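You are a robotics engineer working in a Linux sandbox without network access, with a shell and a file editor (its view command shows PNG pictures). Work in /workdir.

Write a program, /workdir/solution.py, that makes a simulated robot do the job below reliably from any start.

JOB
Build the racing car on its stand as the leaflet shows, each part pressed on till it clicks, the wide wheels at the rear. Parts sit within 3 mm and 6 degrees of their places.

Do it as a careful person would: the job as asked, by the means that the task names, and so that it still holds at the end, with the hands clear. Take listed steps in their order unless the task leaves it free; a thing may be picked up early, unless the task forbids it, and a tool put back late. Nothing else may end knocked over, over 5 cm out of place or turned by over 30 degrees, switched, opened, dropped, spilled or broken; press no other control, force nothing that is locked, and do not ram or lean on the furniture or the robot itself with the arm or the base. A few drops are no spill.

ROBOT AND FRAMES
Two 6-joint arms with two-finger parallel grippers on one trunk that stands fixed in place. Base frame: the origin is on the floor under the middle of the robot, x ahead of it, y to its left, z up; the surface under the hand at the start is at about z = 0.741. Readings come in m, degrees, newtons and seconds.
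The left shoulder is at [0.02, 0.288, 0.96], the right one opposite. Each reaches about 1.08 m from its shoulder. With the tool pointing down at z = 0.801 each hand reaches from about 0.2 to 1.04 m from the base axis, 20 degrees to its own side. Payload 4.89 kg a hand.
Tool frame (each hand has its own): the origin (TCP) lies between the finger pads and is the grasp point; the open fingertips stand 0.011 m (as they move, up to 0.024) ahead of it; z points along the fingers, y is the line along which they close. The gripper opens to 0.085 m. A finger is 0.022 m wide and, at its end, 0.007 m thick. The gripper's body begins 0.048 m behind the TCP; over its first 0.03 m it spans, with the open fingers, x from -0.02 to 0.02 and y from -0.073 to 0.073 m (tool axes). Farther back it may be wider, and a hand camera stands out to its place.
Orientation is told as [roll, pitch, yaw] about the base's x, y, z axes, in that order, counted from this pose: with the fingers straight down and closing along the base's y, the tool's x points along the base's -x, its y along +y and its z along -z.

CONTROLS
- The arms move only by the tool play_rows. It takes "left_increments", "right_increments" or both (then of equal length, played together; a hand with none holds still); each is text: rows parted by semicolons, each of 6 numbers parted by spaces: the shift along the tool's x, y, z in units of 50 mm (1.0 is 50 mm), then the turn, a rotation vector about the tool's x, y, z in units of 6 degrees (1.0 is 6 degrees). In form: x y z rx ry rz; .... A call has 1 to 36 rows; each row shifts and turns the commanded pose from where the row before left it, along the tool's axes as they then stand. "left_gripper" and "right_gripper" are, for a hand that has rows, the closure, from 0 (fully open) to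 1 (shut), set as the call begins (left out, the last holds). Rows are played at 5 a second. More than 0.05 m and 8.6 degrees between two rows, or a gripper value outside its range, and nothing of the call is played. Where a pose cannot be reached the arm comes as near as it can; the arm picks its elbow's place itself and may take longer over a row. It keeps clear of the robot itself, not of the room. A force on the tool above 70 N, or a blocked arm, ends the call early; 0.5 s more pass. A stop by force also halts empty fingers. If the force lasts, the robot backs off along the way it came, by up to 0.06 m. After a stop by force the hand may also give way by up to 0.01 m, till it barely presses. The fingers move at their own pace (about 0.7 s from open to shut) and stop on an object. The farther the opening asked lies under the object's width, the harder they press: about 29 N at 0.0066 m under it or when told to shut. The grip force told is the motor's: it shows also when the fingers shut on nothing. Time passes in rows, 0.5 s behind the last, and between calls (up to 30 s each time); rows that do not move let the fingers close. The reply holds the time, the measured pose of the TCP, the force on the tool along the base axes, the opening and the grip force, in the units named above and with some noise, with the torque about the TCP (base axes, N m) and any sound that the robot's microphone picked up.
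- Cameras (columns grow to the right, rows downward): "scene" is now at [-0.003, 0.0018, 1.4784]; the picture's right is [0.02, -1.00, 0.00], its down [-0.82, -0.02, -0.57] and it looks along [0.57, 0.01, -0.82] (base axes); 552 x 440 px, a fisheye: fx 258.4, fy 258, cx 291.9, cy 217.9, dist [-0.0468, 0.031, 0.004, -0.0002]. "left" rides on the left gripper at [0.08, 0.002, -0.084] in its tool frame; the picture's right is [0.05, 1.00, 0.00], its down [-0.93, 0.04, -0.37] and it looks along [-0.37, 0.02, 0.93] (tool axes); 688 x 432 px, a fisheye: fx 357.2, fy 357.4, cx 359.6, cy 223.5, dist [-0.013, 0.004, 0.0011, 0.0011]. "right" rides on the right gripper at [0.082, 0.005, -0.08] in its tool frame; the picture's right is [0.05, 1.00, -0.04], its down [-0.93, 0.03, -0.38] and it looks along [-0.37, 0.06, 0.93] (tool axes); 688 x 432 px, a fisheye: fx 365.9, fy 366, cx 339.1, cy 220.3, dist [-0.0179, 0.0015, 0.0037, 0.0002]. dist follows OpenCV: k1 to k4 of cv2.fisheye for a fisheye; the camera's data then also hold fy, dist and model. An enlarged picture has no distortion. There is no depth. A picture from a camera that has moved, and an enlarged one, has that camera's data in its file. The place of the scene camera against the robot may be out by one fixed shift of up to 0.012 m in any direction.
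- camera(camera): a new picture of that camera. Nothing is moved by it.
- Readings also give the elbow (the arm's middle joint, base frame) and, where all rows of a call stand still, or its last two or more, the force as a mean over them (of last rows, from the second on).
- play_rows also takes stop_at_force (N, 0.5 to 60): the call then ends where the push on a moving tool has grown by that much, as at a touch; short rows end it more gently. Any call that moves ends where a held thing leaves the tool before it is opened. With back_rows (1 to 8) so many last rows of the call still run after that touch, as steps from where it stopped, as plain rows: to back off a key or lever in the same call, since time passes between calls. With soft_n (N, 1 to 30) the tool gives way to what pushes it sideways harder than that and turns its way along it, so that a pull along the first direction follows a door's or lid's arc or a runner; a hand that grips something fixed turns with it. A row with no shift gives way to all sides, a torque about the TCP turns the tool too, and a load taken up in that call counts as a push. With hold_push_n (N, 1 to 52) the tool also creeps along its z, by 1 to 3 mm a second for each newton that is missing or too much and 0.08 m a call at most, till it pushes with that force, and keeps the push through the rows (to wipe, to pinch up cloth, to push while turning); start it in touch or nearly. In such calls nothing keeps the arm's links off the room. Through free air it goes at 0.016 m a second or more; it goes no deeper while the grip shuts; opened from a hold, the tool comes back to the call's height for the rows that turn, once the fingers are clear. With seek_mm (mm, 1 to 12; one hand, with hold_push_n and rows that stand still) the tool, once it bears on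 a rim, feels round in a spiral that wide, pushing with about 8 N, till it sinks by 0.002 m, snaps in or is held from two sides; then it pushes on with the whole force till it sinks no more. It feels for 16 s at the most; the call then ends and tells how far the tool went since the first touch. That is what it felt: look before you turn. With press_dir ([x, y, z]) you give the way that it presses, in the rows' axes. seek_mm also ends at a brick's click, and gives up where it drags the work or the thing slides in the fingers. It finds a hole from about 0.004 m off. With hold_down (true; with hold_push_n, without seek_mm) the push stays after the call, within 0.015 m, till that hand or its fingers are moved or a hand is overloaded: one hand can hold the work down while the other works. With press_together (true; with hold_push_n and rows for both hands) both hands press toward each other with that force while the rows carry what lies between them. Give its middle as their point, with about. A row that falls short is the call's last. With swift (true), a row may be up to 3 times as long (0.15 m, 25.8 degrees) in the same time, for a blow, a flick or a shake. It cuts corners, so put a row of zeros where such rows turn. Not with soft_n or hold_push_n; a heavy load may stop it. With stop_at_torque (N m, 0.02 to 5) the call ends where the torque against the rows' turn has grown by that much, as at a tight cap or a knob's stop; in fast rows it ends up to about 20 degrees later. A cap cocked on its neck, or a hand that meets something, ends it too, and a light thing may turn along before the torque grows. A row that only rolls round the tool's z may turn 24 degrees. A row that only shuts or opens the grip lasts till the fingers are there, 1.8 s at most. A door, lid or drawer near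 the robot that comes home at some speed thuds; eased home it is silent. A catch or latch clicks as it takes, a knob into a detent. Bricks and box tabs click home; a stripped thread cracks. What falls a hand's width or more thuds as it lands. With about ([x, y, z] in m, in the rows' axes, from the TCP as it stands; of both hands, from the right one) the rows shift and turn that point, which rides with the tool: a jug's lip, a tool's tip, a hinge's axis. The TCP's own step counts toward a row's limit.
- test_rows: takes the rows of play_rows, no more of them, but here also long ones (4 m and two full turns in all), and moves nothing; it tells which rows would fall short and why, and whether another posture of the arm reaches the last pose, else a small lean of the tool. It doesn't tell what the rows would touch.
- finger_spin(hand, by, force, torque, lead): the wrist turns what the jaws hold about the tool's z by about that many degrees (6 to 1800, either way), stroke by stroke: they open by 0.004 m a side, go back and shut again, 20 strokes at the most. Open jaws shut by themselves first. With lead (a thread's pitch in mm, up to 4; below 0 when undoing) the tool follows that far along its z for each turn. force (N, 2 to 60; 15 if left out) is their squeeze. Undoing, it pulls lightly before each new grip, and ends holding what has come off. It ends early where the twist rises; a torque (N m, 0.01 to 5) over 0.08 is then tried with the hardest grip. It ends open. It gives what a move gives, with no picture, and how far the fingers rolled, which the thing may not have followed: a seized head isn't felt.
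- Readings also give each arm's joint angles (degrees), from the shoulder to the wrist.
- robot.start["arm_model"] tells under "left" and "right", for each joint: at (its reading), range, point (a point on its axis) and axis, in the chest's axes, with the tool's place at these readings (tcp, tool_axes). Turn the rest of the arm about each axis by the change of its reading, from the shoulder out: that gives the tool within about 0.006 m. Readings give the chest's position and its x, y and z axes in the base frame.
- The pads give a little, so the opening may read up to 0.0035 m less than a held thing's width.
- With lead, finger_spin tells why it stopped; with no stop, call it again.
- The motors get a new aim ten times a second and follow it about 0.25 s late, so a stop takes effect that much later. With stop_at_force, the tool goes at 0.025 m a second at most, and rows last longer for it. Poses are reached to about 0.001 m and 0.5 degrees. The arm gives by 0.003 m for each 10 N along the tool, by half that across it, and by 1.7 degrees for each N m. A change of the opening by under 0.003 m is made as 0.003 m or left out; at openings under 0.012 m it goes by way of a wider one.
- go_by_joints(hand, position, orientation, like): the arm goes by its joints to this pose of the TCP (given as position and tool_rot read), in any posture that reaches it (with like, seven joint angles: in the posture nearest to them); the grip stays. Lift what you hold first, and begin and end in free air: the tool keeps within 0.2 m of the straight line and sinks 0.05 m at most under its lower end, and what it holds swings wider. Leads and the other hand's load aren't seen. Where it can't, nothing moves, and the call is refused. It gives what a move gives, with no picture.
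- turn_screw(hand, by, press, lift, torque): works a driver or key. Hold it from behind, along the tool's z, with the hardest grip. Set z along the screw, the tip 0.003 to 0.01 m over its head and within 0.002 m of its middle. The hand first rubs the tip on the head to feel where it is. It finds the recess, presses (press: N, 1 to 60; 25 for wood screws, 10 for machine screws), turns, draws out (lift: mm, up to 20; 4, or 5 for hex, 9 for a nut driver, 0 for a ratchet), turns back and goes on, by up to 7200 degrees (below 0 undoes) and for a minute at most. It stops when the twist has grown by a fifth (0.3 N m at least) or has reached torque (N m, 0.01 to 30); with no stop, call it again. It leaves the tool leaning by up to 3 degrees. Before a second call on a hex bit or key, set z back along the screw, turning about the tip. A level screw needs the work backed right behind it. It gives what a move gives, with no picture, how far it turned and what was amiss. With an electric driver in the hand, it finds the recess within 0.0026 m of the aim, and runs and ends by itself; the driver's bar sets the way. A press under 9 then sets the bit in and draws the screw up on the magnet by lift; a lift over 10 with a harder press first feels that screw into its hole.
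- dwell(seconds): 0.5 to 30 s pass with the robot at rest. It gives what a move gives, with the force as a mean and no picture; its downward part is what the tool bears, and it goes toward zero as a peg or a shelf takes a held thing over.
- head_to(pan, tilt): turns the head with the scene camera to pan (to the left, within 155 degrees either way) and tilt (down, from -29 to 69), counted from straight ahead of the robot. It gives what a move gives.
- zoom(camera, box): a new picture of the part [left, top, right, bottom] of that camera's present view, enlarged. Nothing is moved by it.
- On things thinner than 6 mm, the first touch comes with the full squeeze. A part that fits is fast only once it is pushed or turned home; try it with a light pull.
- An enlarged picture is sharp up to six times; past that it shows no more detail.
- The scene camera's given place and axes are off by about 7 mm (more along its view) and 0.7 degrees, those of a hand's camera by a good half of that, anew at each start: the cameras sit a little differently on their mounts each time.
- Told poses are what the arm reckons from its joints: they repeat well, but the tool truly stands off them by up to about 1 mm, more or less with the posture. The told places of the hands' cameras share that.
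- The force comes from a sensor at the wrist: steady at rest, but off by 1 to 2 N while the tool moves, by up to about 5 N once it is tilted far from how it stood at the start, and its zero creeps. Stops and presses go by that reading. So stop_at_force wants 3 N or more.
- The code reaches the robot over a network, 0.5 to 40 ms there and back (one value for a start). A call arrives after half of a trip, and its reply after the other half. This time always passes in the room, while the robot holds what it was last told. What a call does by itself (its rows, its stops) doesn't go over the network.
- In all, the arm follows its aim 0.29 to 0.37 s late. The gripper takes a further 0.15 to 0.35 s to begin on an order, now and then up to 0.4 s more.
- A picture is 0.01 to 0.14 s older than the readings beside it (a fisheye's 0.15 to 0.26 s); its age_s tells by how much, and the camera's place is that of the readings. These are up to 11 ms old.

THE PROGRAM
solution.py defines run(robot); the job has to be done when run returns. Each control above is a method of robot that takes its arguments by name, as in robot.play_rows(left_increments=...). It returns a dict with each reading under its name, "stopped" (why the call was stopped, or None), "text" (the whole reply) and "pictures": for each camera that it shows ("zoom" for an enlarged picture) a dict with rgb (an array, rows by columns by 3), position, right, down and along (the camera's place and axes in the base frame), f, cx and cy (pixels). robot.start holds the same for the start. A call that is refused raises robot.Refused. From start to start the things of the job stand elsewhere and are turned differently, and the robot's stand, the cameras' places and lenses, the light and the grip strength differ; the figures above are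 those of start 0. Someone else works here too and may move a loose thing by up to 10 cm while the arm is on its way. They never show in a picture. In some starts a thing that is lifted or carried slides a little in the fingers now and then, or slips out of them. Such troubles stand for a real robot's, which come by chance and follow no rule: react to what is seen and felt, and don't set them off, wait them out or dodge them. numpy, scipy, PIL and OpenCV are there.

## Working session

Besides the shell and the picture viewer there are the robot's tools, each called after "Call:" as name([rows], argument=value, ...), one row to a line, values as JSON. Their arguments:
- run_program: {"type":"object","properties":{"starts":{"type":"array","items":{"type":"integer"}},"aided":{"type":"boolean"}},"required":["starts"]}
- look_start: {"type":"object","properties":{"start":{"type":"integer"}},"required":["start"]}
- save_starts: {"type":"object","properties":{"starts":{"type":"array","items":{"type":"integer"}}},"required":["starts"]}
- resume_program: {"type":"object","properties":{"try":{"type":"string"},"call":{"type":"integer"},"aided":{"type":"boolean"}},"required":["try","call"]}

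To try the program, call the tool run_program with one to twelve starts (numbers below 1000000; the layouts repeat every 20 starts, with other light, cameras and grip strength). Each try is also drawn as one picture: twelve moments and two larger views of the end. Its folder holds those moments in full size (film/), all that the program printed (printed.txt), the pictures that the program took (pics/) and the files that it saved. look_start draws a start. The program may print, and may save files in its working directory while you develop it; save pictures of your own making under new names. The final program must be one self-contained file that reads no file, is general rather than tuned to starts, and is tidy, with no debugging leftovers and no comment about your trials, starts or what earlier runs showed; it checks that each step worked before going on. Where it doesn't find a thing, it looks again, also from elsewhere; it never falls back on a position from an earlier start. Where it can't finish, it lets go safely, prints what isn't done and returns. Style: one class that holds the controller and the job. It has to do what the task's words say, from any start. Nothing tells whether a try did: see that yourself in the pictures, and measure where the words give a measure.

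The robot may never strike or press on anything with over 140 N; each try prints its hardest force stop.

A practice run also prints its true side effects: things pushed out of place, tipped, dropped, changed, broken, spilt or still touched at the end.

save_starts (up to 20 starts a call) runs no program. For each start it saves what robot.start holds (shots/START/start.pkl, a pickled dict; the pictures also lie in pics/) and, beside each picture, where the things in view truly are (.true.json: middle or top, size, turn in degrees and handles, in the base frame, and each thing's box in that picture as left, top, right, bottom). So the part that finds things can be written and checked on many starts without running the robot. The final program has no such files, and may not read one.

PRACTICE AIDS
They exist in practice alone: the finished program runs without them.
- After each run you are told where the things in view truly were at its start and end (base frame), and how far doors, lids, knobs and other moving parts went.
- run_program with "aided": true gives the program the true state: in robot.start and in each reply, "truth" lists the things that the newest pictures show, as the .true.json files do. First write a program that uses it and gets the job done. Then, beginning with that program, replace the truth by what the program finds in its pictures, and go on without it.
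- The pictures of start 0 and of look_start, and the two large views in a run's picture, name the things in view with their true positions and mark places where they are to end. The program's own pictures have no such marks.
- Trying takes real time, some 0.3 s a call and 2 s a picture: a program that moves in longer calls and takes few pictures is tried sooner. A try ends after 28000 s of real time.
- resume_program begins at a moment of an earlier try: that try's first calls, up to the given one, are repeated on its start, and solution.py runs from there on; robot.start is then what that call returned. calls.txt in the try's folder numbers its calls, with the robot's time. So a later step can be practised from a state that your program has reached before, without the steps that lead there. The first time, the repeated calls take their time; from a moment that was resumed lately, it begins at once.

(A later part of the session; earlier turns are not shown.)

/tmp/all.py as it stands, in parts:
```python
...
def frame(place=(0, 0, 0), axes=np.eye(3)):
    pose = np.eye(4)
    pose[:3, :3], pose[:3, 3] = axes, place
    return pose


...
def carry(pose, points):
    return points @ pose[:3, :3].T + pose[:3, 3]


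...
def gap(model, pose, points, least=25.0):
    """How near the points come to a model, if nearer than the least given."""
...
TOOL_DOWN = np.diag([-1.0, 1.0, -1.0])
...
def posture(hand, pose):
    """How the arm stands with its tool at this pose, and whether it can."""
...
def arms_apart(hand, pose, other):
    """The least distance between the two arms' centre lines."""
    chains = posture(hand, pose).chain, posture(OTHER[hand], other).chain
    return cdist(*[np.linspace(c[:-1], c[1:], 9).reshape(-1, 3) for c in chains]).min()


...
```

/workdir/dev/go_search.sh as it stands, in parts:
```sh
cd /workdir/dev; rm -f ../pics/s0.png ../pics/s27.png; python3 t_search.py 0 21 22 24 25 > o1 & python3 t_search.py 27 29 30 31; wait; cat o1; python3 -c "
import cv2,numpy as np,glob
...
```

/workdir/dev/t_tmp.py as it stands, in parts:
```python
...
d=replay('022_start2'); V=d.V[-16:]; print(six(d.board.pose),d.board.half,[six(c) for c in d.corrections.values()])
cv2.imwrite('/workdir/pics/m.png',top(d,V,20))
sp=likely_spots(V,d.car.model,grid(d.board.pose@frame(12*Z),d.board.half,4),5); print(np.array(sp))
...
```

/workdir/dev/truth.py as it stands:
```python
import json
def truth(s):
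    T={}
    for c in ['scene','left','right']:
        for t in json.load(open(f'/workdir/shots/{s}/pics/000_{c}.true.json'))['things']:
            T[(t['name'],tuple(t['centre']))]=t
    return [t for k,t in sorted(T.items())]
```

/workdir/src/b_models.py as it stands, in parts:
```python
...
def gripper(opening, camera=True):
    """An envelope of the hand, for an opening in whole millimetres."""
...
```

Call:
run_program(starts=[2,4,5,7,8,9,10,11,13], aided=true)

```text
start 2: the program ran to its end; ended at 1736 s after 677 calls; force stops 0; side effects: none; picture: runs/024_start2/film.png
truly, at the start (base frame, m): racing car chassis middle [0.685, 0.014, 0.789], turned -171.0 degrees; copper radiator middle [0.73, 0.373, 0.766], turned -102.0 degrees; green nose cowl middle [0.719, 0.203, 0.774], turned -54.0 degrees; tan racing seat middle [0.62, 0.357, 0.782], turned 167.0 degrees; black dashboard middle [0.508, 0.284, 0.771], turned 17.0 degrees; silver roll hoop middle [0.618, 0.284, 0.792], turned 19.0 degrees; racing engine middle [0.808, -0.076, 0.777], turned -111.0 degrees; gold intake block middle [0.796, -0.231, 0.772], turned -133.0 degrees; grey gearbox middle [0.758, -0.338, 0.774], turned 47.0 degrees; yellow rear wing middle [0.935, -0.287, 0.776], turned 59.0 degrees; front racing wheel middle [0.559, 0.221, 0.785], turned 86.0 degrees; front racing wheel middle [0.562, 0.119, 0.785], turned 14.0 degrees; rear racing wheel middle [0.595, -0.09, 0.788], turned 100.0 degrees; rear racing wheel middle [0.604, -0.189, 0.788], turned 101.0 degrees
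truly, at the end (base frame, m): racing car chassis middle [0.684, 0.015, 0.789], turned -171.0 degrees; copper radiator middle [0.796, 0.033, 0.803], turned -171.0 degrees; green nose cowl middle [0.778, 0.03, 0.81], turned -171.0 degrees; tan racing seat middle [0.672, 0.013, 0.818], turned -172.0 degrees; black dashboard middle [0.719, 0.02, 0.812], turned -171.0 degrees; silver roll hoop middle [0.641, 0.008, 0.828], turned 9.0 degrees; racing engine middle [0.609, 0.003, 0.813], turned -171.0 degrees; gold intake block middle [0.609, 0.003, 0.836], turned -171.0 degrees; grey gearbox middle [0.564, -0.004, 0.81], turned -171.0 degrees; yellow rear wing middle [0.557, -0.005, 0.84], turned -171.0 degrees; front racing wheel middle [0.559, 0.221, 0.785], turned 86.0 degrees; front racing wheel middle [0.562, 0.119, 0.785], turned 14.0 degrees; rear racing wheel middle [0.571, 0.06, 0.802], turned -171.0 degrees; rear racing wheel middle [0.604, -0.189, 0.788], turned 101.0 degrees; blue lead middle [0.38, 0.707, 0.786]
engine: it is no longer where it lay
front wheel: the hand fell short of its pose
front wheel: the hand fell short of its pose
front wheel: the hand fell short of its pose
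front wheel: the hand fell short of its pose
front wheel: the hand fell short of its pose
exception

start 4: the program ran to its end; ended at 1413 s after 582 calls; force stops 0; side effects: none; picture: runs/024_start4/film.png
truly, at the start (base frame, m): racing car chassis middle [0.762, -0.154, 0.772], turned 66.0 degrees; copper radiator middle [0.804, 0.093, 0.749], turned -167.0 degrees; green nose cowl middle [0.836, 0.204, 0.757], turned -123.0 degrees; tan racing seat middle [0.902, 0.15, 0.765], turned -90.0 degrees; black dashboard middle [0.596, 0.108, 0.742], turned 13.0 degrees; silver roll hoop middle [0.752, 0.194, 0.775], turned -135.0 degrees; racing engine middle [0.803, -0.347, 0.761], turned -85.0 degrees; gold intake block middle [0.751, -0.444, 0.755], turned 157.0 degrees; grey gearbox middle [0.633, -0.357, 0.757], turned 46.0 degrees; yellow rear wing middle [0.829, -0.443, 0.76], turned 152.0 degrees; front racing wheel middle [0.68, 0.118, 0.768], turned -35.0 degrees; front racing wheel middle [0.664, 0.013, 0.768], turned 78.0 degrees; rear racing wheel middle [0.597, -0.197, 0.771], turned 77.0 degrees; rear racing wheel middle [0.573, -0.297, 0.771], turned 77.0 degrees; blue project board middle [0.742, -0.12, 0.741], turned -103.0 degrees
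truly, at the end (base frame, m): racing car chassis middle [0.762, -0.16, 0.772], turned 66.0 degrees; copper radiator middle [0.715, -0.262, 0.786], turned -114.0 degrees; green nose cowl middle [0.722, -0.246, 0.793], turned 65.0 degrees; tan racing seat middle [0.767, -0.149, 0.801], turned 65.0 degrees; black dashboard middle [0.747, -0.192, 0.795], turned 65.0 degrees; silver roll hoop middle [0.78, -0.12, 0.811], turned 66.0 degrees; racing engine middle [0.793, -0.091, 0.796], turned 66.0 degrees; gold intake block middle [0.793, -0.091, 0.819], turned -114.0 degrees; grey gearbox middle [0.812, -0.049, 0.793], turned 66.0 degrees; yellow rear wing middle [0.815, -0.044, 0.823], turned 65.0 degrees; front racing wheel middle [0.675, -0.211, 0.785], turned -114.0 degrees; front racing wheel middle [0.78, -0.259, 0.785], turned 66.0 degrees; rear racing wheel middle [0.861, -0.09, 0.785], turned 66.0 degrees; rear racing wheel middle [0.749, -0.039, 0.785], turned -114.0 degrees
The car is built.

start 5: the program ran to its end; ended at 1483 s after 611 calls; force stops 0; side effects: none; picture: runs/024_start5/film.png
truly, at the start (base frame, m): racing car chassis middle [0.741, -0.094, 0.781], turned -117.0 degrees; copper radiator middle [0.862, 0.183, 0.759], turned 54.0 degrees; green nose cowl middle [0.911, 0.092, 0.766], turned 78.0 degrees; tan racing seat middle [0.792, 0.149, 0.774], turned -27.0 degrees; black dashboard middle [0.608, -0.087, 0.763], turned -22.0 degrees; silver roll hoop middle [0.731, 0.209, 0.784], turned -46.0 degrees; racing engine middle [0.805, -0.258, 0.77], turned 18.0 degrees; gold intake block middle [0.752, -0.349, 0.764], turned -116.0 degrees; grey gearbox middle [0.698, -0.274, 0.766], turned -79.0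 degrees; yellow rear wing middle [0.801, -0.495, 0.769], turned -139.0 degrees; front racing wheel middle [0.65, 0.129, 0.777], turned 79.0 degrees; front racing wheel middle [0.632, 0.031, 0.777], turned 79.0 degrees; rear racing wheel middle [0.59, -0.175, 0.78], turned 79.0 degrees; rear racing wheel middle [0.572, -0.274, 0.78], turned 79.0 degrees; blue project board middle [0.73, -0.094, 0.751], turned -101.0 degrees
truly, at the end (base frame, m): racing car chassis middle [0.74, -0.097, 0.781], turned -118.0 degrees; copper radiator middle [0.793, 0.003, 0.796], turned -118.0 degrees; green nose cowl middle [0.785, -0.013, 0.802], turned -117.0 degrees; tan racing seat middle [0.735, -0.107, 0.81], turned -117.0 degrees; black dashboard middle [0.757, -0.066, 0.805], turned -118.0 degrees; silver roll hoop middle [0.721, -0.135, 0.82], turned -118.0 degrees; racing engine middle [0.705, -0.164, 0.806], turned 62.0 degrees; gold intake block middle [0.705, -0.164, 0.828], turned -117.0 degrees; grey gearbox middle [0.684, -0.204, 0.802], turned -117.0 degrees; yellow rear wing middle [0.681, -0.21, 0.832], turned -118.0 degrees; front racing wheel middle [0.831, -0.05, 0.794], turned 62.0 degrees; front racing wheel middle [0.728, 0.004, 0.794], turned -118.0 degrees; rear racing wheel middle [0.637, -0.161, 0.794], turned -118.0 degrees; rear racing wheel middle [0.747, -0.218, 0.794], turned 62.0 degrees
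radiator: it is no longer where it lay
The car is built.

start 7: the program ran to its end; ended at 1554 s after 644 calls; force stops 0; side effects: none; picture: runs/024_start7/film.png
truly, at the start (base frame, m): racing car chassis middle [0.728, 0.014, 0.779], turned 46.0 degrees; copper radiator middle [0.732, 0.175, 0.759], turned 72.0 degrees; green nose cowl middle [0.748, 0.277, 0.765], turned -42.0 degrees; tan racing seat middle [0.869, 0.225, 0.773], turned 123.0 degrees; black dashboard middle [0.499, -0.104, 0.757], turned 178.0 degrees; silver roll hoop middle [0.631, 0.233, 0.782], turned 32.0 degrees; racing engine middle [0.791, -0.223, 0.768], turned 124.0 degrees; gold intake block middle [0.829, -0.389, 0.763], turned -60.0 degrees; grey gearbox middle [0.695, -0.192, 0.765], turned 77.0 degrees; yellow rear wing middle [0.663, -0.249, 0.767], turned 101.0 degrees; front racing wheel middle [0.58, 0.182, 0.775], turned -15.0 degrees; front racing wheel middle [0.563, 0.075, 0.775], turned -159.0 degrees; rear racing wheel middle [0.565, -0.131, 0.778], turned 95.0 degrees; rear racing wheel middle [0.556, -0.23, 0.778], turned 88.0 degrees; blue project board middle [0.689, -0.031, 0.749], turned -92.0 degrees
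truly, at the end (base frame, m): racing car chassis middle [0.729, 0.013, 0.779], turned 46.0 degrees; copper radiator middle [0.652, -0.066, 0.793], turned 46.0 degrees; green nose cowl middle [0.664, -0.054, 0.8], turned 46.0 degrees; tan racing seat middle [0.736, 0.021, 0.807], turned 47.0 degrees; black dashboard middle [0.705, -0.012, 0.802], turned 46.0 degrees; silver roll hoop middle [0.758, 0.043, 0.817], turned 46.0 degrees; racing engine middle [0.779, 0.066, 0.804], turned -134.0 degrees; gold intake block middle [0.779, 0.066, 0.826], turned 46.0 degrees; grey gearbox middle [0.81, 0.098, 0.8], turned 46.0 degrees; yellow rear wing middle [0.815, 0.102, 0.829], turned 46.0 degrees; front racing wheel middle [0.631, -0.006, 0.792], turned -134.0 degrees; front racing wheel middle [0.713, -0.085, 0.792], turned 46.0 degrees; rear racing wheel middle [0.842, 0.044, 0.792], turned 46.0 degrees; rear racing wheel middle [0.756, 0.128, 0.792], turned -134.0 degrees
wing: it slipped out of the fingers
The car is built.

start 8: the program ran to its end; ended at 1714 s after 700 calls; force stops 0; side effects: none; picture: runs/024_start8/film.png
truly, at the start (base frame, m): racing car chassis middle [0.706, -0.134, 0.778], turned -102.0 degrees; copper radiator middle [0.711, 0.101, 0.755], turned -159.0 degrees; green nose cowl middle [0.849, 0.169, 0.763], turned -39.0 degrees; tan racing seat middle [0.734, 0.222, 0.771], turned 135.0 degrees; black dashboard middle [0.6, 0.162, 0.76], turned 25.0 degrees; silver roll hoop middle [0.66, 0.142, 0.781], turned 161.0 degrees; racing engine middle [0.805, -0.253, 0.767], turned 107.0 degrees; gold intake block middle [0.714, -0.52, 0.761], turned 140.0 degrees; grey gearbox middle [0.864, -0.416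, 0.751], turned -18.0 degrees; yellow rear wing middle [0.714, -0.456, 0.766], turned -59.0 degrees; front racing wheel middle [0.602, 0.088, 0.774], turned -82.0 degrees; front racing wheel middle [0.594, -0.014, 0.774], turned 85.0 degrees; rear racing wheel middle [0.572, -0.232, 0.777], turned 84.0 degrees; rear racing wheel middle [0.562, -0.336, 0.777], turned 84.0 degrees; blue project board middle [0.701, -0.136, 0.747], turned -96.0 degrees
truly, at the end (base frame, m): racing car chassis middle [0.705, -0.138, 0.778], turned -101.0 degrees; copper radiator middle [0.726, -0.025, 0.793], turned 79.0 degrees; green nose cowl middle [0.722, -0.043, 0.799], turned -100.0 degrees; tan racing seat middle [0.702, -0.149, 0.807], turned -101.0 degrees; black dashboard middle [0.711, -0.102, 0.802], turned -101.0 degrees; silver roll hoop middle [0.697, -0.18, 0.817], turned -101.0 degrees; racing engine middle [0.69, -0.212, 0.803], turned -101.0 degrees; gold intake block middle [0.69, -0.212, 0.825], turned -101.0 degrees; grey gearbox middle [0.682, -0.258, 0.799], turned -101.0 degrees; yellow rear wing middle [0.681, -0.264, 0.829], turned -101.0 degrees; front racing wheel middle [0.778, -0.066, 0.791], turned 79.0 degrees; front racing wheel middle [0.663, -0.044, 0.791], turned -101.0 degrees; rear racing wheel middle [0.624, -0.229, 0.791], turned -101.0 degrees; rear racing wheel middle [0.746, -0.252, 0.791], turned 79.0 degrees; blue lead middle [0.642, 0.576, 0.756]
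seat: it slipped out of the fingers
engine: it is no longer where it lay
The car is built.

start 9: the program ran to its end; ended at 1551 s after 640 calls; force stops 0; side effects: none; picture: runs/024_start9/film.png
truly, at the start (base frame, m): racing car chassis middle [0.811, -0.16, 0.771], turned -103.0 degrees; copper radiator middle [0.827, 0.13, 0.75], turned -119.0 degrees; green nose cowl middle [0.858, 0.019, 0.757], turned 162.0 degrees; tan racing seat middle [0.971, 0.094, 0.765], turned 24.0 degrees; black dashboard middle [0.679, 0.209, 0.754], turned -31.0 degrees; silver roll hoop middle [0.757, 0.099, 0.774], turned 162.0 degrees; racing engine middle [0.905, -0.215, 0.76], turned -19.0 degrees; gold intake block middle [0.874, -0.453, 0.755], turned 13.0 degrees; grey gearbox middle [0.748, -0.358, 0.757], turned 3.0 degrees; yellow rear wing middle [0.832, -0.568, 0.76], turned -34.0 degrees; front racing wheel middle [0.685, 0.063, 0.767], turned 79.0 degrees; front racing wheel middle [0.667, -0.04, 0.767], turned 13.0 degrees; rear racing wheel middle [0.655, -0.251, 0.77], turned 83.0 degrees; rear racing wheel middle [0.647, -0.353, 0.77], turned 80.0 degrees; blue project board middle [0.786, -0.159, 0.742], turned -96.0 degrees
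truly, at the end (base frame, m): racing car chassis middle [0.81, -0.168, 0.771], turned -103.0 degrees; copper radiator middle [0.834, -0.064, 0.785], turned 77.0 degrees; green nose cowl middle [0.83, -0.08, 0.791], turned -103.0 degrees; tan racing seat middle [0.808, -0.178, 0.798], turned -104.0 degrees; black dashboard middle [0.817, -0.135, 0.793], turned -103.0 degrees; silver roll hoop middle [0.801, -0.207, 0.807], turned -103.0 degrees; racing engine middle [0.794, -0.237, 0.794], turned 77.0 degrees; gold intake block middle [0.794, -0.237, 0.815], turned 77.0 degrees; grey gearbox middle [0.785, -0.278, 0.791], turned -103.0 degrees; yellow rear wing middle [0.783, -0.284, 0.819], turned -102.0 degrees; front racing wheel middle [0.881, -0.103, 0.783], turned 77.0 degrees; front racing wheel middle [0.774, -0.079, 0.783], turned -103.0 degrees; rear racing wheel middle [0.732, -0.25, 0.783], turned -103.0 degrees; rear racing wheel middle [0.844, -0.276, 0.783], turned 77.0 degrees; blue lead middle [0.671, 0.571, 0.783]
wing: it slipped out of the fingers
nose: the hand met something
The car is built.

start 10: the program ran to its end; ended at 1711 s after 701 calls; force stops 0; side effects: none; picture: runs/024_start10/film.png
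truly, at the start (base frame, m): racing car chassis middle [0.764, 0.007, 0.788], turned 84.0 degrees; copper radiator middle [0.754, 0.229, 0.767], turned -144.0 degrees; green nose cowl middle [0.81, 0.389, 0.774], turned 156.0 degrees; tan racing seat middle [0.905, 0.347, 0.776], turned 88.0 degrees; black dashboard middle [0.561, 0.28, 0.771], turned 73.0 degrees; silver roll hoop middle [0.658, 0.293, 0.791], turned -79.0 degrees; racing engine middle [0.884, -0.065, 0.778], turned -21.0 degrees; gold intake block middle [0.965, -0.245, 0.772], turned -2.0 degrees; grey gearbox middle [0.983, -0.197, 0.774], turned -107.0 degrees; yellow rear wing middle [0.89, -0.303, 0.777], turned 5.0 degrees; front racing wheel middle [0.598, 0.228, 0.784], turned -87.0 degrees; front racing wheel middle [0.635, 0.145, 0.784], turned 99.0 degrees; rear racing wheel middle [0.661, -0.07, 0.787], turned -79.0 degrees; rear racing wheel middle [0.679, -0.167, 0.787], turned 101.0 degrees; blue project board middle [0.764, 0.054, 0.759], turned -79.0 degrees
truly, at the end (base frame, m): racing car chassis middle [0.764, 0.009, 0.788], turned 83.0 degrees; copper radiator middle [0.751, -0.097, 0.802], turned 83.0 degrees; green nose cowl middle [0.753, -0.08, 0.808], turned 83.0 degrees; tan racing seat middle [0.765, 0.02, 0.815], turned 82.0 degrees; black dashboard middle [0.76, -0.024, 0.81], turned 83.0 degrees; silver roll hoop middle [0.769, 0.049, 0.825], turned -98.0 degrees; racing engine middle [0.773, 0.08, 0.811], turned 83.0 degrees; gold intake block middle [0.773, 0.08, 0.832], turned 83.0 degrees; grey gearbox middle [0.778, 0.122, 0.808], turned 83.0 degrees; yellow rear wing middle [0.779, 0.128, 0.836], turned 83.0 degrees; front racing wheel middle [0.7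, -0.063, 0.8], turned -97.0 degrees; front racing wheel middle [0.809, -0.076, 0.8], turned 83.0 degrees; rear racing wheel middle [0.834, 0.099, 0.8], turned 83.0 degrees; rear racing wheel middle [0.718, 0.114, 0.8], turned 83.0 degrees; blue lead middle [0.454, 0.695, 0.804]; green lead middle [0.543, 0.705, 0.804]
rear wheel: it is no longer where it lay
rear wheel: the hand fell short of its pose
The car is built.

start 11: the program ran to its end; ended at 1182 s after 493 calls; force stops 0; side effects: racer cowl was dropped, not set down; picture: runs/024_start11/film.png
truly, at the start (base frame, m): racing car chassis middle [0.706, -0.103, 0.789], turned 93.0 degrees; copper radiator middle [0.788, 0.198, 0.766], turned -52.0 degrees; green nose cowl middle [0.737, 0.097, 0.774], turned -113.0 degrees; tan racing seat middle [0.882, 0.172, 0.782], turned -138.0 degrees; black dashboard middle [0.556, 0.083, 0.766], turned 174.0 degrees; silver roll hoop middle [0.703, 0.173, 0.792], turned 66.0 degrees; racing engine middle [0.82, -0.283, 0.778], turned 62.0 degrees; gold intake block middle [0.704, -0.475, 0.772], turned -27.0 degrees; grey gearbox middle [0.824, -0.511, 0.774], turned 132.0 degrees; yellow rear wing middle [0.68, -0.285, 0.777], turned 104.0 degrees; front racing wheel middle [0.62, 0.089, 0.785], turned -103.0 degrees; front racing wheel middle [0.619, -0.013, 0.785], turned 89.0 degrees; rear racing wheel middle [0.583, -0.216, 0.788], turned -92.0 degrees; rear racing wheel middle [0.572, -0.315, 0.788], turned 84.0 degrees
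truly, at the end (base frame, m): racing car chassis middle [0.706, -0.102, 0.789], turned 93.0 degrees; copper radiator middle [0.713, -0.214, 0.803], turned -87.0 degrees; green nose cowl middle [0.682, 0.108, 0.771], turned -128.0 degrees; tan racing seat middle [0.706, -0.091, 0.817], turned 93.0 degrees; black dashboard middle [0.708, -0.137, 0.812], turned 93.0 degrees; silver roll hoop middle [0.704, -0.06, 0.827], turned -87.0 degrees; racing engine middle [0.702, -0.028, 0.813], turned 93.0 degrees; gold intake block middle [0.702, -0.028, 0.835], turned 94.0 degrees; grey gearbox middle [0.699, 0.017, 0.81], turned 92.0 degrees; yellow rear wing middle [0.699, 0.024, 0.839], turned 94.0 degrees; front racing wheel middle [0.566, 0.098, 0.773], turned -99.0 degrees; front racing wheel middle [0.619, -0.013, 0.785], turned 89.0 degrees; rear racing wheel middle [0.583, -0.216, 0.788], turned -92.0 degrees; rear racing wheel middle [0.572, -0.315, 0.788], turned 84.0 degrees
radiator: it is no longer where it lay
nose: the hand met something
nose: the hand met something
nose: the hand met something
nose: the hand met something
nose: the hand met something
nose: the hand met something
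nose: the hand met something
nose: the hand met something
nose: the hand met something
nose: the hand met something
nose: the hand met something
nose: the hand met something
nose: the hand met something
nose: the hand met something
Stopped because the nose could not be put on. Not done: nose, rear wheel, front wheel, rear wheel, front wheel

start 13: the program ran to its end; ended at 1592 s after 660 calls; force stops 0; side effects: none; picture: runs/024_start13/film.png
truly, at the start (base frame, m): racing car chassis middle [0.694, -0.069, 0.78], turned 62.0 degrees; copper radiator middle [0.663, 0.148, 0.758], turned 107.0 degrees; green nose cowl middle [0.784, 0.201, 0.766], turned 72.0 degrees; tan racing seat middle [0.707, 0.239, 0.774], turned 58.0 degrees; black dashboard middle [0.556, -0.076, 0.763], turned 177.0 degrees; silver roll hoop middle [0.601, 0.191, 0.783], turned 155.0 degrees; racing engine middle [0.821, -0.281, 0.769], turned -160.0 degrees; gold intake block middle [0.661, -0.448, 0.764], turned 73.0 degrees; grey gearbox middle [0.766, -0.485, 0.766], turned -167.0 degrees; yellow rear wing middle [0.659, -0.277, 0.769], turned -89.0 degrees; front racing wheel middle [0.547, 0.099, 0.776], turned -19.0 degrees; front racing wheel middle [0.54, 0.003, 0.776], turned -13.0 degrees; rear racing wheel middle [0.561, -0.215, 0.779], turned 82.0 degrees; rear racing wheel middle [0.568, -0.315, 0.779], turned 81.0 degrees; blue project board middle [0.673, -0.106, 0.751], turned -88.0 degrees
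truly, at the end (base frame, m): racing car chassis middle [0.694, -0.07, 0.78], turned 60.0 degrees; copper radiator middle [0.639, -0.164, 0.794], turned -120.0 degrees; green nose cowl middle [0.648, -0.149, 0.8], turned 60.0 degrees; tan racing seat middle [0.699, -0.06, 0.808], turned 60.0 degrees; black dashboard middle [0.677, -0.099, 0.803], turned 60.0 degrees; silver roll hoop middle [0.715, -0.034, 0.818], turned 60.0 degrees; racing engine middle [0.73, -0.007, 0.804], turned -120.0 degrees; gold intake block middle [0.73, -0.007, 0.825], turned 59.0 degrees; grey gearbox middle [0.752, 0.031, 0.8], turned 60.0 degrees; yellow rear wing middle [0.756, 0.037, 0.829], turned 61.0 degrees; front racing wheel middle [0.605, -0.111, 0.793], turned -120.0 degrees; front racing wheel middle [0.702, -0.167, 0.793], turned 60.0 degrees; rear racing wheel middle [0.796, -0.013, 0.793], turned 60.0 degrees; rear racing wheel middle [0.693, 0.047, 0.793], turned -120.0 degrees; blue lead middle [0.531, 0.625, 0.755]
The car is built.
```

```bash
cd /workdir && cat > dev/lg <<'E'
#!/bin/bash
# lg RUN a b
awk -v a=$2 -v b=$3 '$1!="##"{n=$1} n>=a&&n<=b' /workdir/runs/$1/log.txt | sed -E 's/ play t[0-9]+//; s/(left_i|right_)=/n=/g; s/ T\[[^]]*\]//g; s/ +/ /g; s/\[ /[/g; s/zoom .*/zoom/; s/stop_a/sf/' | cut -c1-${4:-190}
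E
chmod +x dev/lg; dev/lg 024_start2 500 511 330; echo; dev/lg 024_start11 420 440; echo; dev/lg 024_start9 412 423; echo; dev/lg 024_start10 570 576 330
```

```text
500 n=36 sf=8 r p[538.7 88.6 894. ] r[-33.7 25. 82.1] F[0.3 -1.3 -2.1] w62.3 g0 
501 n=15 sf=8 r p[538.7 88.6 894. ] r[-33.7 25. 82.1] F[0.1 -1.2 -1.7] w62.3 g0 
502 n=36 sf=8 r p[538.7 88.6 894. ] r[-33.8 25. 82.1] F[0.4 -1.3 -2.1] w62.3 g0 
503 n=36 sf=8 r p[538.7 88.6 894. ] r[-33.7 25. 82.1] F[0.5 -1.3 -2. ] w62.3 g0 
504 n=36 sf=8 r p[538.7 88.6 894. ] r[-33.7 25. 82.1] F[-0.2 -1.3 -2.3] w62.3 g0 
505 n=36 sf=8 r p[538.7 88.6 894. ] r[-33.8 25. 82.1] F[0.2 -1.1 -2.1] w62.3 g0 
506 n=15 sf=8 r p[538.7 88.6 894. ] r[-33.7 25. 82.1] F[0.3 -1. -2. ] w62.3 g0 
507 n=36 sf=8 r p[538.7 88.6 894. ] r[-33.7 25. 82.1] F[0.3 -1.6 -2. ] w62.3 g0 
508 n=36 sf=8 r p[538.7 88.6 894. ] r[-33.8 25. 82.1] F[0.2 -1.3 -2.3] w62.3 g0 
509 n=36 sf=8 r p[538.7 88.6 894. ] r[-33.8 25. 82.1] F[0.5 -1. -1.8] w62.3 g0 
510 n=36 sf=8 r p[538.7 88.6 894. ] r[-33.7 25. 82.1] F[0.1 -1.1 -2.2] w62.3 g0 
511 n=15 sf=8 r p[538.7 88.6 894. ] r[-33.7 25. 82.1] F[0.2 -1.3 -2.2] w62.3 g0 
## TROUBLE locate:1563 inspect:2184 inspect:1535 look_round:2181 look_round:1376 go:1334 park:1331 travel:1327 settle:1238 the hand fell short of its pose
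## snap t1306 cpu170

420 n=26 sf=8 r p[731.6 86.6 822.5] r[-0.1 0.2 66.4] F[1.3 0.5 0.5] w64.0 g1 
421 zoom
422 n=3 sf=8 r p[732.7 88.8 822.5] r[-0.1 0.2 66.4] F[0.9 -0.2 0.5] w64.0 g0 
423 n=13 sf=8 r p[731.8 88.7 789.3] r[-0.1 0.2 66.4] F[1.4 0.3 0.3] w64.0 g0 
424 n=6 n=0.53 r p[731.8 88.7 789.6] r[-0.1 0.2 66.4] F[1.5 0.4 0.7] w50.0 g79 
425 n=4 r p[731.9 89. 803.1] r[-0.1 0.2 66.4] F[1.1 0.4 0.1] w50.0 g79 
## held w50.0 fix [-1.23 -0.85 -0.06 -0.04 0.08 0.09] match 0.81
426 n=8 r p[731.9 88.9 915.3] r[0.3 0.3 66.4] F[1.5 0.6 -0.7] w50.0 g80 
427 n=23 r p[711.2 -185.3 927.7] r[-0.2 0.3 -86.8] F[1.6 0. -0.9] w50.0 g79 
428 zoom
## car [0.45 0.47 0.03 0.15] m0.51 len1055
429 n=5 r p[711.2 -184.1 900.6] r[0.3 0.3 -86.8] F[1.1 -0.3 -0.2] w50.0 g79 
430 n=14 sf=8 r p[711.7 -185.7 863.6] r[0.3 0.3 -86.8] F[1.6 -0.3 -0.7] w50.0 g80 
431 zoom
## sight [-0.35 -0.64 0.06 -0.35 -0.18 -0.07] m [0.75 0.75 0.75 0.76 0.75]
## car [-0.04 -0.43 0.57 -0.05] m0.68 len734
432 n=10 sf=8 r p[710.4 -184.8 846.1] r[0.2 0.3 -86.8] F[1.8 -0.5 1.4] w50.0 g79 stopped in row 7 (right hand): force 
433 n=8 sf=8 r p[711.4 -184.7 845.7] r[0.1 0.7 -86.6] F[1.5 -0.7 0.6] w50.0 g80 stopped in row 5 (right hand): force 
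## TROUBLE mount:1940 <genexpr>:1940 line_up:2202 line_up:1886 settle:1235 the hand met something
## snap t1054 cpu115
434 n=5 r p[710.7 -184.4 905.5] r[0. 0.2 -86.6] F[2.6 0.2 0.4] w50.0 g79 
435 n=23 r p[733.1 87.3 906.9] r[0.1 0.1 66.2] F[1.2 -0.1 -0.1] w50.0 g80 
436 n=33 sf=8 r p[733.8 87.4 891.3] r[0. 0.2 66.2] F[1.2 -0.3 1.1] w50.0 g80 stopped in row 11 (right hand): force 
437 n=36 sf=8 r p[733. 87. 890.9] r[-0.4 0.3 66.2] F[0.9 0.3 1.5] w50.0 g80 stopped in row 12 (right hand): force 
438 n=2 r p[732.9 87. 905.9] r[0.2 -0.1 66.2] F[0.8 -0.5 -1. ] w50.0 g80 
439 n=4 r p[733. 87. 905.9] r[0.2 -0.1 66.2] F[1.1 -1. -1. ] w50.0 g80 
440 n=33 sf=8 r p[733.7 87.9 890.9] r[-0.3 0.2 66.2] F[1.5 -0.1 1.3] w50.0 g80 stopped in row 11 (right hand): force 

412 n=13 sf=8 r p[828.9 28.5 770.2] r[0.2 0.1 -17.9] F[0.7 -0.7 0.2] w62.6 g0 
413 n=6 n=0.54 r p[828.9 28.5 770.4] r[0.2 0.1 -17.9] F[0. -0.8 0.9] w49.3 g30 
414 n=4 r p[828.8 28.5 784.1] r[0.2 0.1 -17.9] F[0.4 -0.5 -0.2] w49.3 g30 
## held w49.3 fix [-1.18 0.26 -0.08 -0.06 0.08 -0.12] match 0.76
415 n=7 r p[828.8 28.6 883.8] r[0.2 0.1 -17.9] F[0.4 -0.3 -0.4] w49.3 g30 
416 n=16 r p[824.2 -104.9 908.1] r[0. 0.4 77.2] F[0.3 -0.4 0. ] w49.3 g29 
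417 zoom
## car [0.47 0.07 0. -0.08] m0.54 len2134
418 n=5 r p[823.2 -105.7 883.2] r[0.1 -0.1 77.1] F[0.1 -0.8 0.1] w49.3 g30 
419 n=15 sf=8 r p[824. -105.6 842.1] r[0.1 -0.1 77.1] F[0.2 -0.7 0.4] w49.3 g30 
420 zoom
## sight [0.47 -0.38 -1.29 -0.01 -4.4 -0.08] m [0.32 0.76 0.73 0.44 0.76]
## car [-0.24 0.01 0.04 0.13] m0.69 len606
421 n=4 sf=8 r p[824.1 -105.5 844.3] r[0.4 -4. 77.6] F[0.4 -0.4 0.3] w49.3 g30 
422 n=10 sf=8 r p[824.4 -105.3 825.2] r[0.4 -3.9 77.6] F[0.8 0. 1. ] w49.3 g30 stopped in row 9 (right hand): force 
423 n=7 sf=8 r p[824.3 -105.3 825.2] r[0.4 -3.9 77.6] F[0.5 -0.6 1. ] w49.3 g30 stopped in row 5 (right hand): force 
## TROUBLE mount:1940 <genexpr>:1940 line_up:2202 line_up:1886 settle:1235 the hand met something
## snap t1017 cpu122

570 zoom
## sight [-0.26 -0.25 -1.16 0. -0.29 -0.16] m [0.39 0.59 0.58 0.35 0.38]
## car [-0.26 -0.9 0.14 -0.19] m0.52 len357
571 n=10 sf=8 r p[698. 116.4 811.4] r[-0.2 -14.7 -7.1] F[-1.4 0.7 0.2] w51.6 g78 
572 n=3 sf=8 r p[698.9 116.4 811.4] r[-0.2 -14.7 -7.1] F[-1.5 0.6 -0.1] w51.6 g78 
573 n=17 left_g=1.0 l p[860.3 109.4 1004.1] r[-19.5 7.2 -10. ] F[0.7 -0.5 1.4] w0.0 g75 
574 n=8 sf=8 l p[862.6 107.9 1003.7] r[-20. 6.8 -10. ] F[-0.1 -0.7 1.3] w0.0 g75 
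575 n=8 sf=8 l p[864.6 106.8 1002.9] r[-19.9 6.3 -10. ] F[-0.3 -0.5 1.6] w0.0 g74 
576 n=7 sf=8 l p[864.9 105.9 1002.7] r[-19.9 6.4 -9.5] F[-0.1 -0.9 1.9] w0.0 g74 
```

```bash
cd /workdir && grep -E "pick rear" runs/024_start2/out.txt; dev/lg 024_start2 478 486 260; echo; python3 - <<'E'
import sys; sys.path.insert(0,'/workdir/dev')
from lib import *
import re
def P(p,r): return frame(p,Rotation.from_euler('xyz',r,degrees=True).as_matrix()@TOOL_DOWN)
def rep(L,R):
    a,b=posture('left',L),posture('right',R); print(a.chain.round().tolist(),b.chain.round().tolist(),sep='\n')
    D=cdist(*[np.linspace(c[:-1],c[1:],9).transpose(1,0,2).reshape(-1,3) for c in (a.chain,b.chain)]).reshape(7,9,7,9).min((1,3)); print(np.unravel_index(D.argmin(),D.shape),D.min(),'hands',gap(gripper(0),L,carry(R,gripper(52).coarse),200))
rep(P([864.9,105.9,1002.7],[-19.9,6.4,-9.5]),P([698.9,116.4,811.4],[-.2,-14.7,-7.1]))
F=['/workdir/runs/024_start11/v0431_si_nose.jpg','/workdir/runs/024_start9/v0420_si_nose.jpg']
ims=[cv2.resize(cv2.imread(f),(450,450)) for f in F]
print(os.listdir('/workdir/runs/024_start2/film'))
f=sorted(glob.glob('/workdir/runs/024_start2/film/*'))
ims+=[cv2.resize(cv2.imread(f[10]),(600,450))]
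cv2.imwrite('/workdir/pics/m.png',np.hstack(ims))
E
grep -h "touch at" -B6 runs/024_start{4,5,7,8,9,10,13}/out.txt | grep -A0 "zzz"; for s in 4 5 7 8 9 10 13; do grep -A12 "pick nose" runs/024_start$s/out.txt | grep -E "pick nose|touch" | cut -c1-100 | tr '\n' ' '; echo; done;  grep -E "pick nose|survey" runs/024_start11/out.txt; grep survey runs/024_start9/out.txt
```

```text
#443 pick rear wheel right w55.4+14 tip [ 1.4 -0.8  1. ] z [-0.75  0.43 -0.5 ] x [ 0.4 -0.2 -0.9] slant 41 41
478 n=4 n=0.28 r p[559.4 72.6 819.9] r[-33.7 25. 82.6] F[0.9 -1.9 -1.8] w62.3 g0 
479 n=8 r p[539.5 89.5 850.4] r[-33.7 25. 82.7] F[0.9 -2. -1.7] w62.3 g0 
## MOUNTED rear wheel
## snap t1222 cpu170
480 n=4 r p[538.5 89.3 893.1] r[-33.7 25. 82.7] F[0.6 -1.7 -1.7] w62.3 g0 
481 n=20 r p[538.7 88.4 892.8] r[-33.8 25. 82.6] F[0.2 -1.6 -2.5] w61.9 g0 
482 n=36 sf=8 r p[538.7 88.6 894. ] r[-33.7 25. 82.1] F[0.2 -1. -1.9] w62.3 g0 
483 n=36 sf=8 r p[538.7 88.6 894. ] r[-33.8 25. 82.1] F[0. -1. -2.3] w62.3 g0 
484 n=36 sf=8 r p[538.7 88.6 894. ] r[-33.8 25. 82.1] F[0. -1.4 -2.3] w62.3 g0 
485 n=36 sf=8 r p[538.7 88.6 894. ] r[-33.8 25. 82.1] F[0.1 -1.1 -1.9] w62.3 g0 
486 n=15 sf=8 r p[538.7 88.6 894. ] r[-33.7 25. 82.1] F[0.4 -1.2 -1.9] w62.3 g0 

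[[43.0, 283.0, 960.0], [436.0, 235.0, 1116.0], [453.0, 372.0, 1116.0], [822.0, 339.0, 1242.0], [805.0, 195.0, 1242.0], [904.0, 183.0, 1229.0], [908.0, 191.0, 1252.0], [881.0, 138.0, 1096.0]]
[[-16.0, -305.0, 960.0], [267.0, -117.0, 1214.0], [344.0, -231.0, 1214.0], [637.0, -50.0, 1026.0], [556.0, 71.0, 1026.0], [638.0, 125.0, 1045.0], [632.0, 126.0, 1070.0], [674.0, 120.0, 908.0]]
(np.int64(0), np.int64(4)) 222.73443717470494 hands 76.55273051596782
['07_811s.png', '05_412s.png', '06_573s.png', '08_1133s.png', '11_1736s.png', '02_137s.png', '09_1330s.png', '00_0s.png', '01_38s.png', '04_295s.png', '10_1562s.png', '03_204s.png']
#380 pick nose right w52.2+14 tip [-10.5   0.    7.8] z [-0.26  0.   -0.97] x [ 1.   0.  -0.3] slant #398   touch at [ 0.36  0.44  1.28  0.33 -0.2  -0.3 ] tries 1 
#405 pick nose left w52.3+14 tip [-7.9  0.   5.7] z [ 0.  0. -1.] x [1. 0. 0.] slant 0 0 #421   touch at [ 0.07  0.56  1.35  0.15 -0.08  0.41] tries 1 
#417 pick nose left w51.0+14 tip [-7.7  0.   5.5] z [ 0.  0. -1.] x [-1.  0.  0.] slant 0 0 #432   touch at [-0.27 -0.24  1.21 -0.06 -0.23  0.32] tries 1 
#484 pick nose left w52.6+14 tip [-7.9  0.   5.8] z [ 0.  0. -1.] x [-1.  0.  0.] slant 0 0 #501   touch at [ 0.63 -0.01  1.43  0.05 -0.02  0.14] tries 1 
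#407 pick nose right w49.2+14 tip [-7.4  0.   5.1] z [ 0.  0. -1.] x [1. 0. 0.] slant 0 0 #438 pick nose right w49.2+14 tip [-7.4  0.   5.1] z [ 0.  0. -1.] x [1. 0. 0.] slant 0 0 #456   touch at [-0.06  0.13  0.56  0.21 -0.19  0.  ] tries 1 
#392 pick nose left w49.6+14 tip [-7.5  0.   5.2] z [ 0.  0. -1.] x [1. 0. 0.] slant 0 0 #409   touch at [-0.14  0.09  0.66  0.36  0.17 -0.13] tries 1 
#380 pick nose left w50.4+14 tip [-7.6  0.   5.4] z [ 0.  0. -1.] x [-1.  0.  0.] slant 0 0 #398   touch at [ 0.18  0.31  0.75  0.13 -0.26  0.37] tries 1 
#42 survey scale 0.9816 car [ 706.21 -103.32  759.82   92.97] bumps 660 missing []
#417 pick nose right w49.6+14 tip [-29.4   0.    8.7] z [ 0.  0. -1.] x [1. 0. 0.] slant 0 0
#42 survey scale 0.9280 car [ 810.9  -159.41  743.73 -102.8 ] bumps 207 missing []
```

View /workdir/pics/m.png

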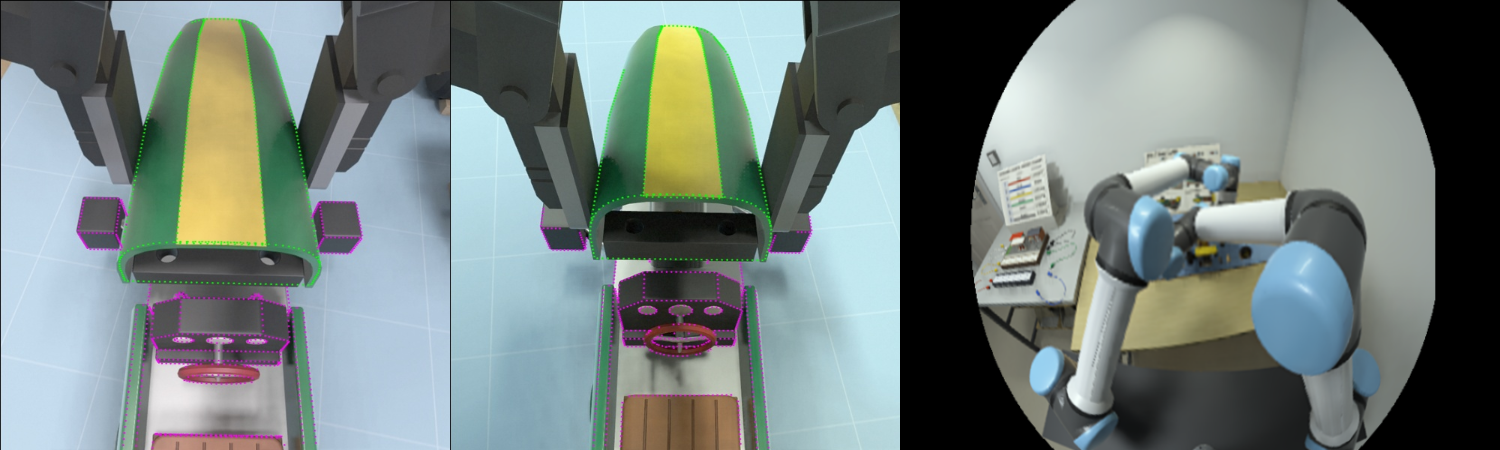

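```bash
cd /workdir && dev/lg 024_start2 456 477 200 | grep -E " l p" | sed -n '1,3p;$p'; dev/lg 024_start2 512 516 200; python3 - <<'E'
import sys; sys.path.insert(0,'/workdir/dev')
from lib import *
import re
def P(p,r): return frame(p,Rotation.from_euler('xyz',r,degrees=True).as_matrix()@TOOL_DOWN)
def seg(L,R):
    a,b=posture('left',L),posture('right',R)
    return cdist(*[np.linspace(c[:-1],c[1:],17).transpose(1,0,2).reshape(-1,3) for c in (a.chain,b.chain)]).reshape(7,17,7,17).min((1,3))
for run in sorted(glob.glob('/workdir/runs/02[234]_*')):
    T={'l':frame([400,380,1060],TOOL_DOWN),'r':frame([400,-380,1060],TOOL_DOWN)}; out=[]
    for l in open(run+'/log.txt'):
        m=re.findall(r' ([lr]) p\[([^]]*)\] r\[([^]]*)\]',l)
        for h,p,r in m: T[h]=P(np.array(p.split(),float),np.array(r.split(),float))
        if m:
            D=seg(T['l'],T['r']); out.append((round(D.min()),int(l.split()[0]),*map(int,np.unravel_index(D.argmin(),D.shape))))
            if run.endswith('024_start2') and out[-1][1] in (463,477,479,480,482): print(out[-1],round(arms_apart('left',T['l'],T['r'])),posture('right',T['r']).chain.round().tolist() if out[-1][1]==482 else '')
    if min(out)[0]<200: print(run[-11:],min(out),[o for o in sorted(out) if o[2]<4 or o[3]<4][:1])
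E
```

```text
461 n=3 l p[400.9 379.7 1108.9] r[0.2 -0.1 -0.3] F[-0.1 0.2 -0.4] w58.9 g0 
462 n=20 left_g=1.0 l p[599.4 -78.4 1109.2] r[-19.9 7.4 -83.7] F[-0.9 0.9 0.8] w0.0 g50 
463 n=3 sf=8 l p[599.5 -80.1 1108.9] r[-19.8 7.3 -83.7] F[-0.6 0.5 0.9] w0.0 g52 
477 n=3 l p[597.3 -71.9 819.1] r[-20. 7.5 -83.7] F[-0.9 0.4 0.5] w0.0 g51 
512 n=7 l p[609.8 -74.9 852.1] r[-20. 7.4 -83.7] F[-1.9 1. 0.7] w0.0 g51 
513 n=2 r p[538.7 88.1 898.2] r[-33.7 25. 82.1] F[1. -1.9 -1.2] w62.3 g0 
514 n=20 r p[538.7 88.1 898.1] r[-33.7 25. 82.1] F[0.8 -1.4 -1.2] w62.3 g0 
515 n=36 sf=8 r p[538.7 87. 898.8] r[-33.7 25. 82.1] F[1. -1.5 -1.2] w61.9 g0 
516 n=36 sf=8 r p[538.6 87. 898.8] r[-33.7 25. 82.1] F[1. -1.6 -1.4] w61.9 g0 
/022_start1 (154, 461, 6, 6) [(165, 537, 6, 3)]
/022_start3 (169, 519, 6, 6) [(181, 523, 6, 3)]
/022_start6 (164, 602, 6, 6) [(199, 640, 6, 3)]
023_start12 (159, 544, 3, 6) [(159, 544, 3, 6)]
023_start14 (156, 468, 6, 6) [(157, 535, 3, 6)]
023_start15 (153, 579, 6, 6) [(164, 608, 6, 3)]
024_start10 (139, 486, 6, 3) [(139, 486, 6, 3)]
024_start13 (162, 466, 6, 3) [(162, 466, 6, 3)]
(164, 463, 1, 5) 164 
(154, 477, 2, 5) 155 
(134, 479, 2, 5) 135 
(95, 480, 2, 5) 96 
(94, 482, 2, 5) 94 [[-44.0, -329.0, 960.0], [133.0, -128.0, 1290.0], [236.0, -219.0, 1290.0], [461.0, 21.0, 1075.0], [352.0, 116.0, 1075.0], [417.0, 191.0, 1076.0], [405.0, 202.0, 1095.0], [489.0, 131.0, 969.0]]
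/024_start2 (94, 482, 2, 5) [(94, 482, 2, 5)]
/024_start4 (149, 472, 6, 3) [(149, 472, 6, 3)]
/024_start5 (166, 597, 6, 3) [(166, 597, 6, 3)]
/024_start7 (169, 510, 6, 6) [(177, 502, 6, 3)]
/024_start8 (158, 631, 5, 0) [(158, 631, 5, 0)]
/024_start9 (150, 541, 6, 6) [(170, 613, 6, 3)]
```

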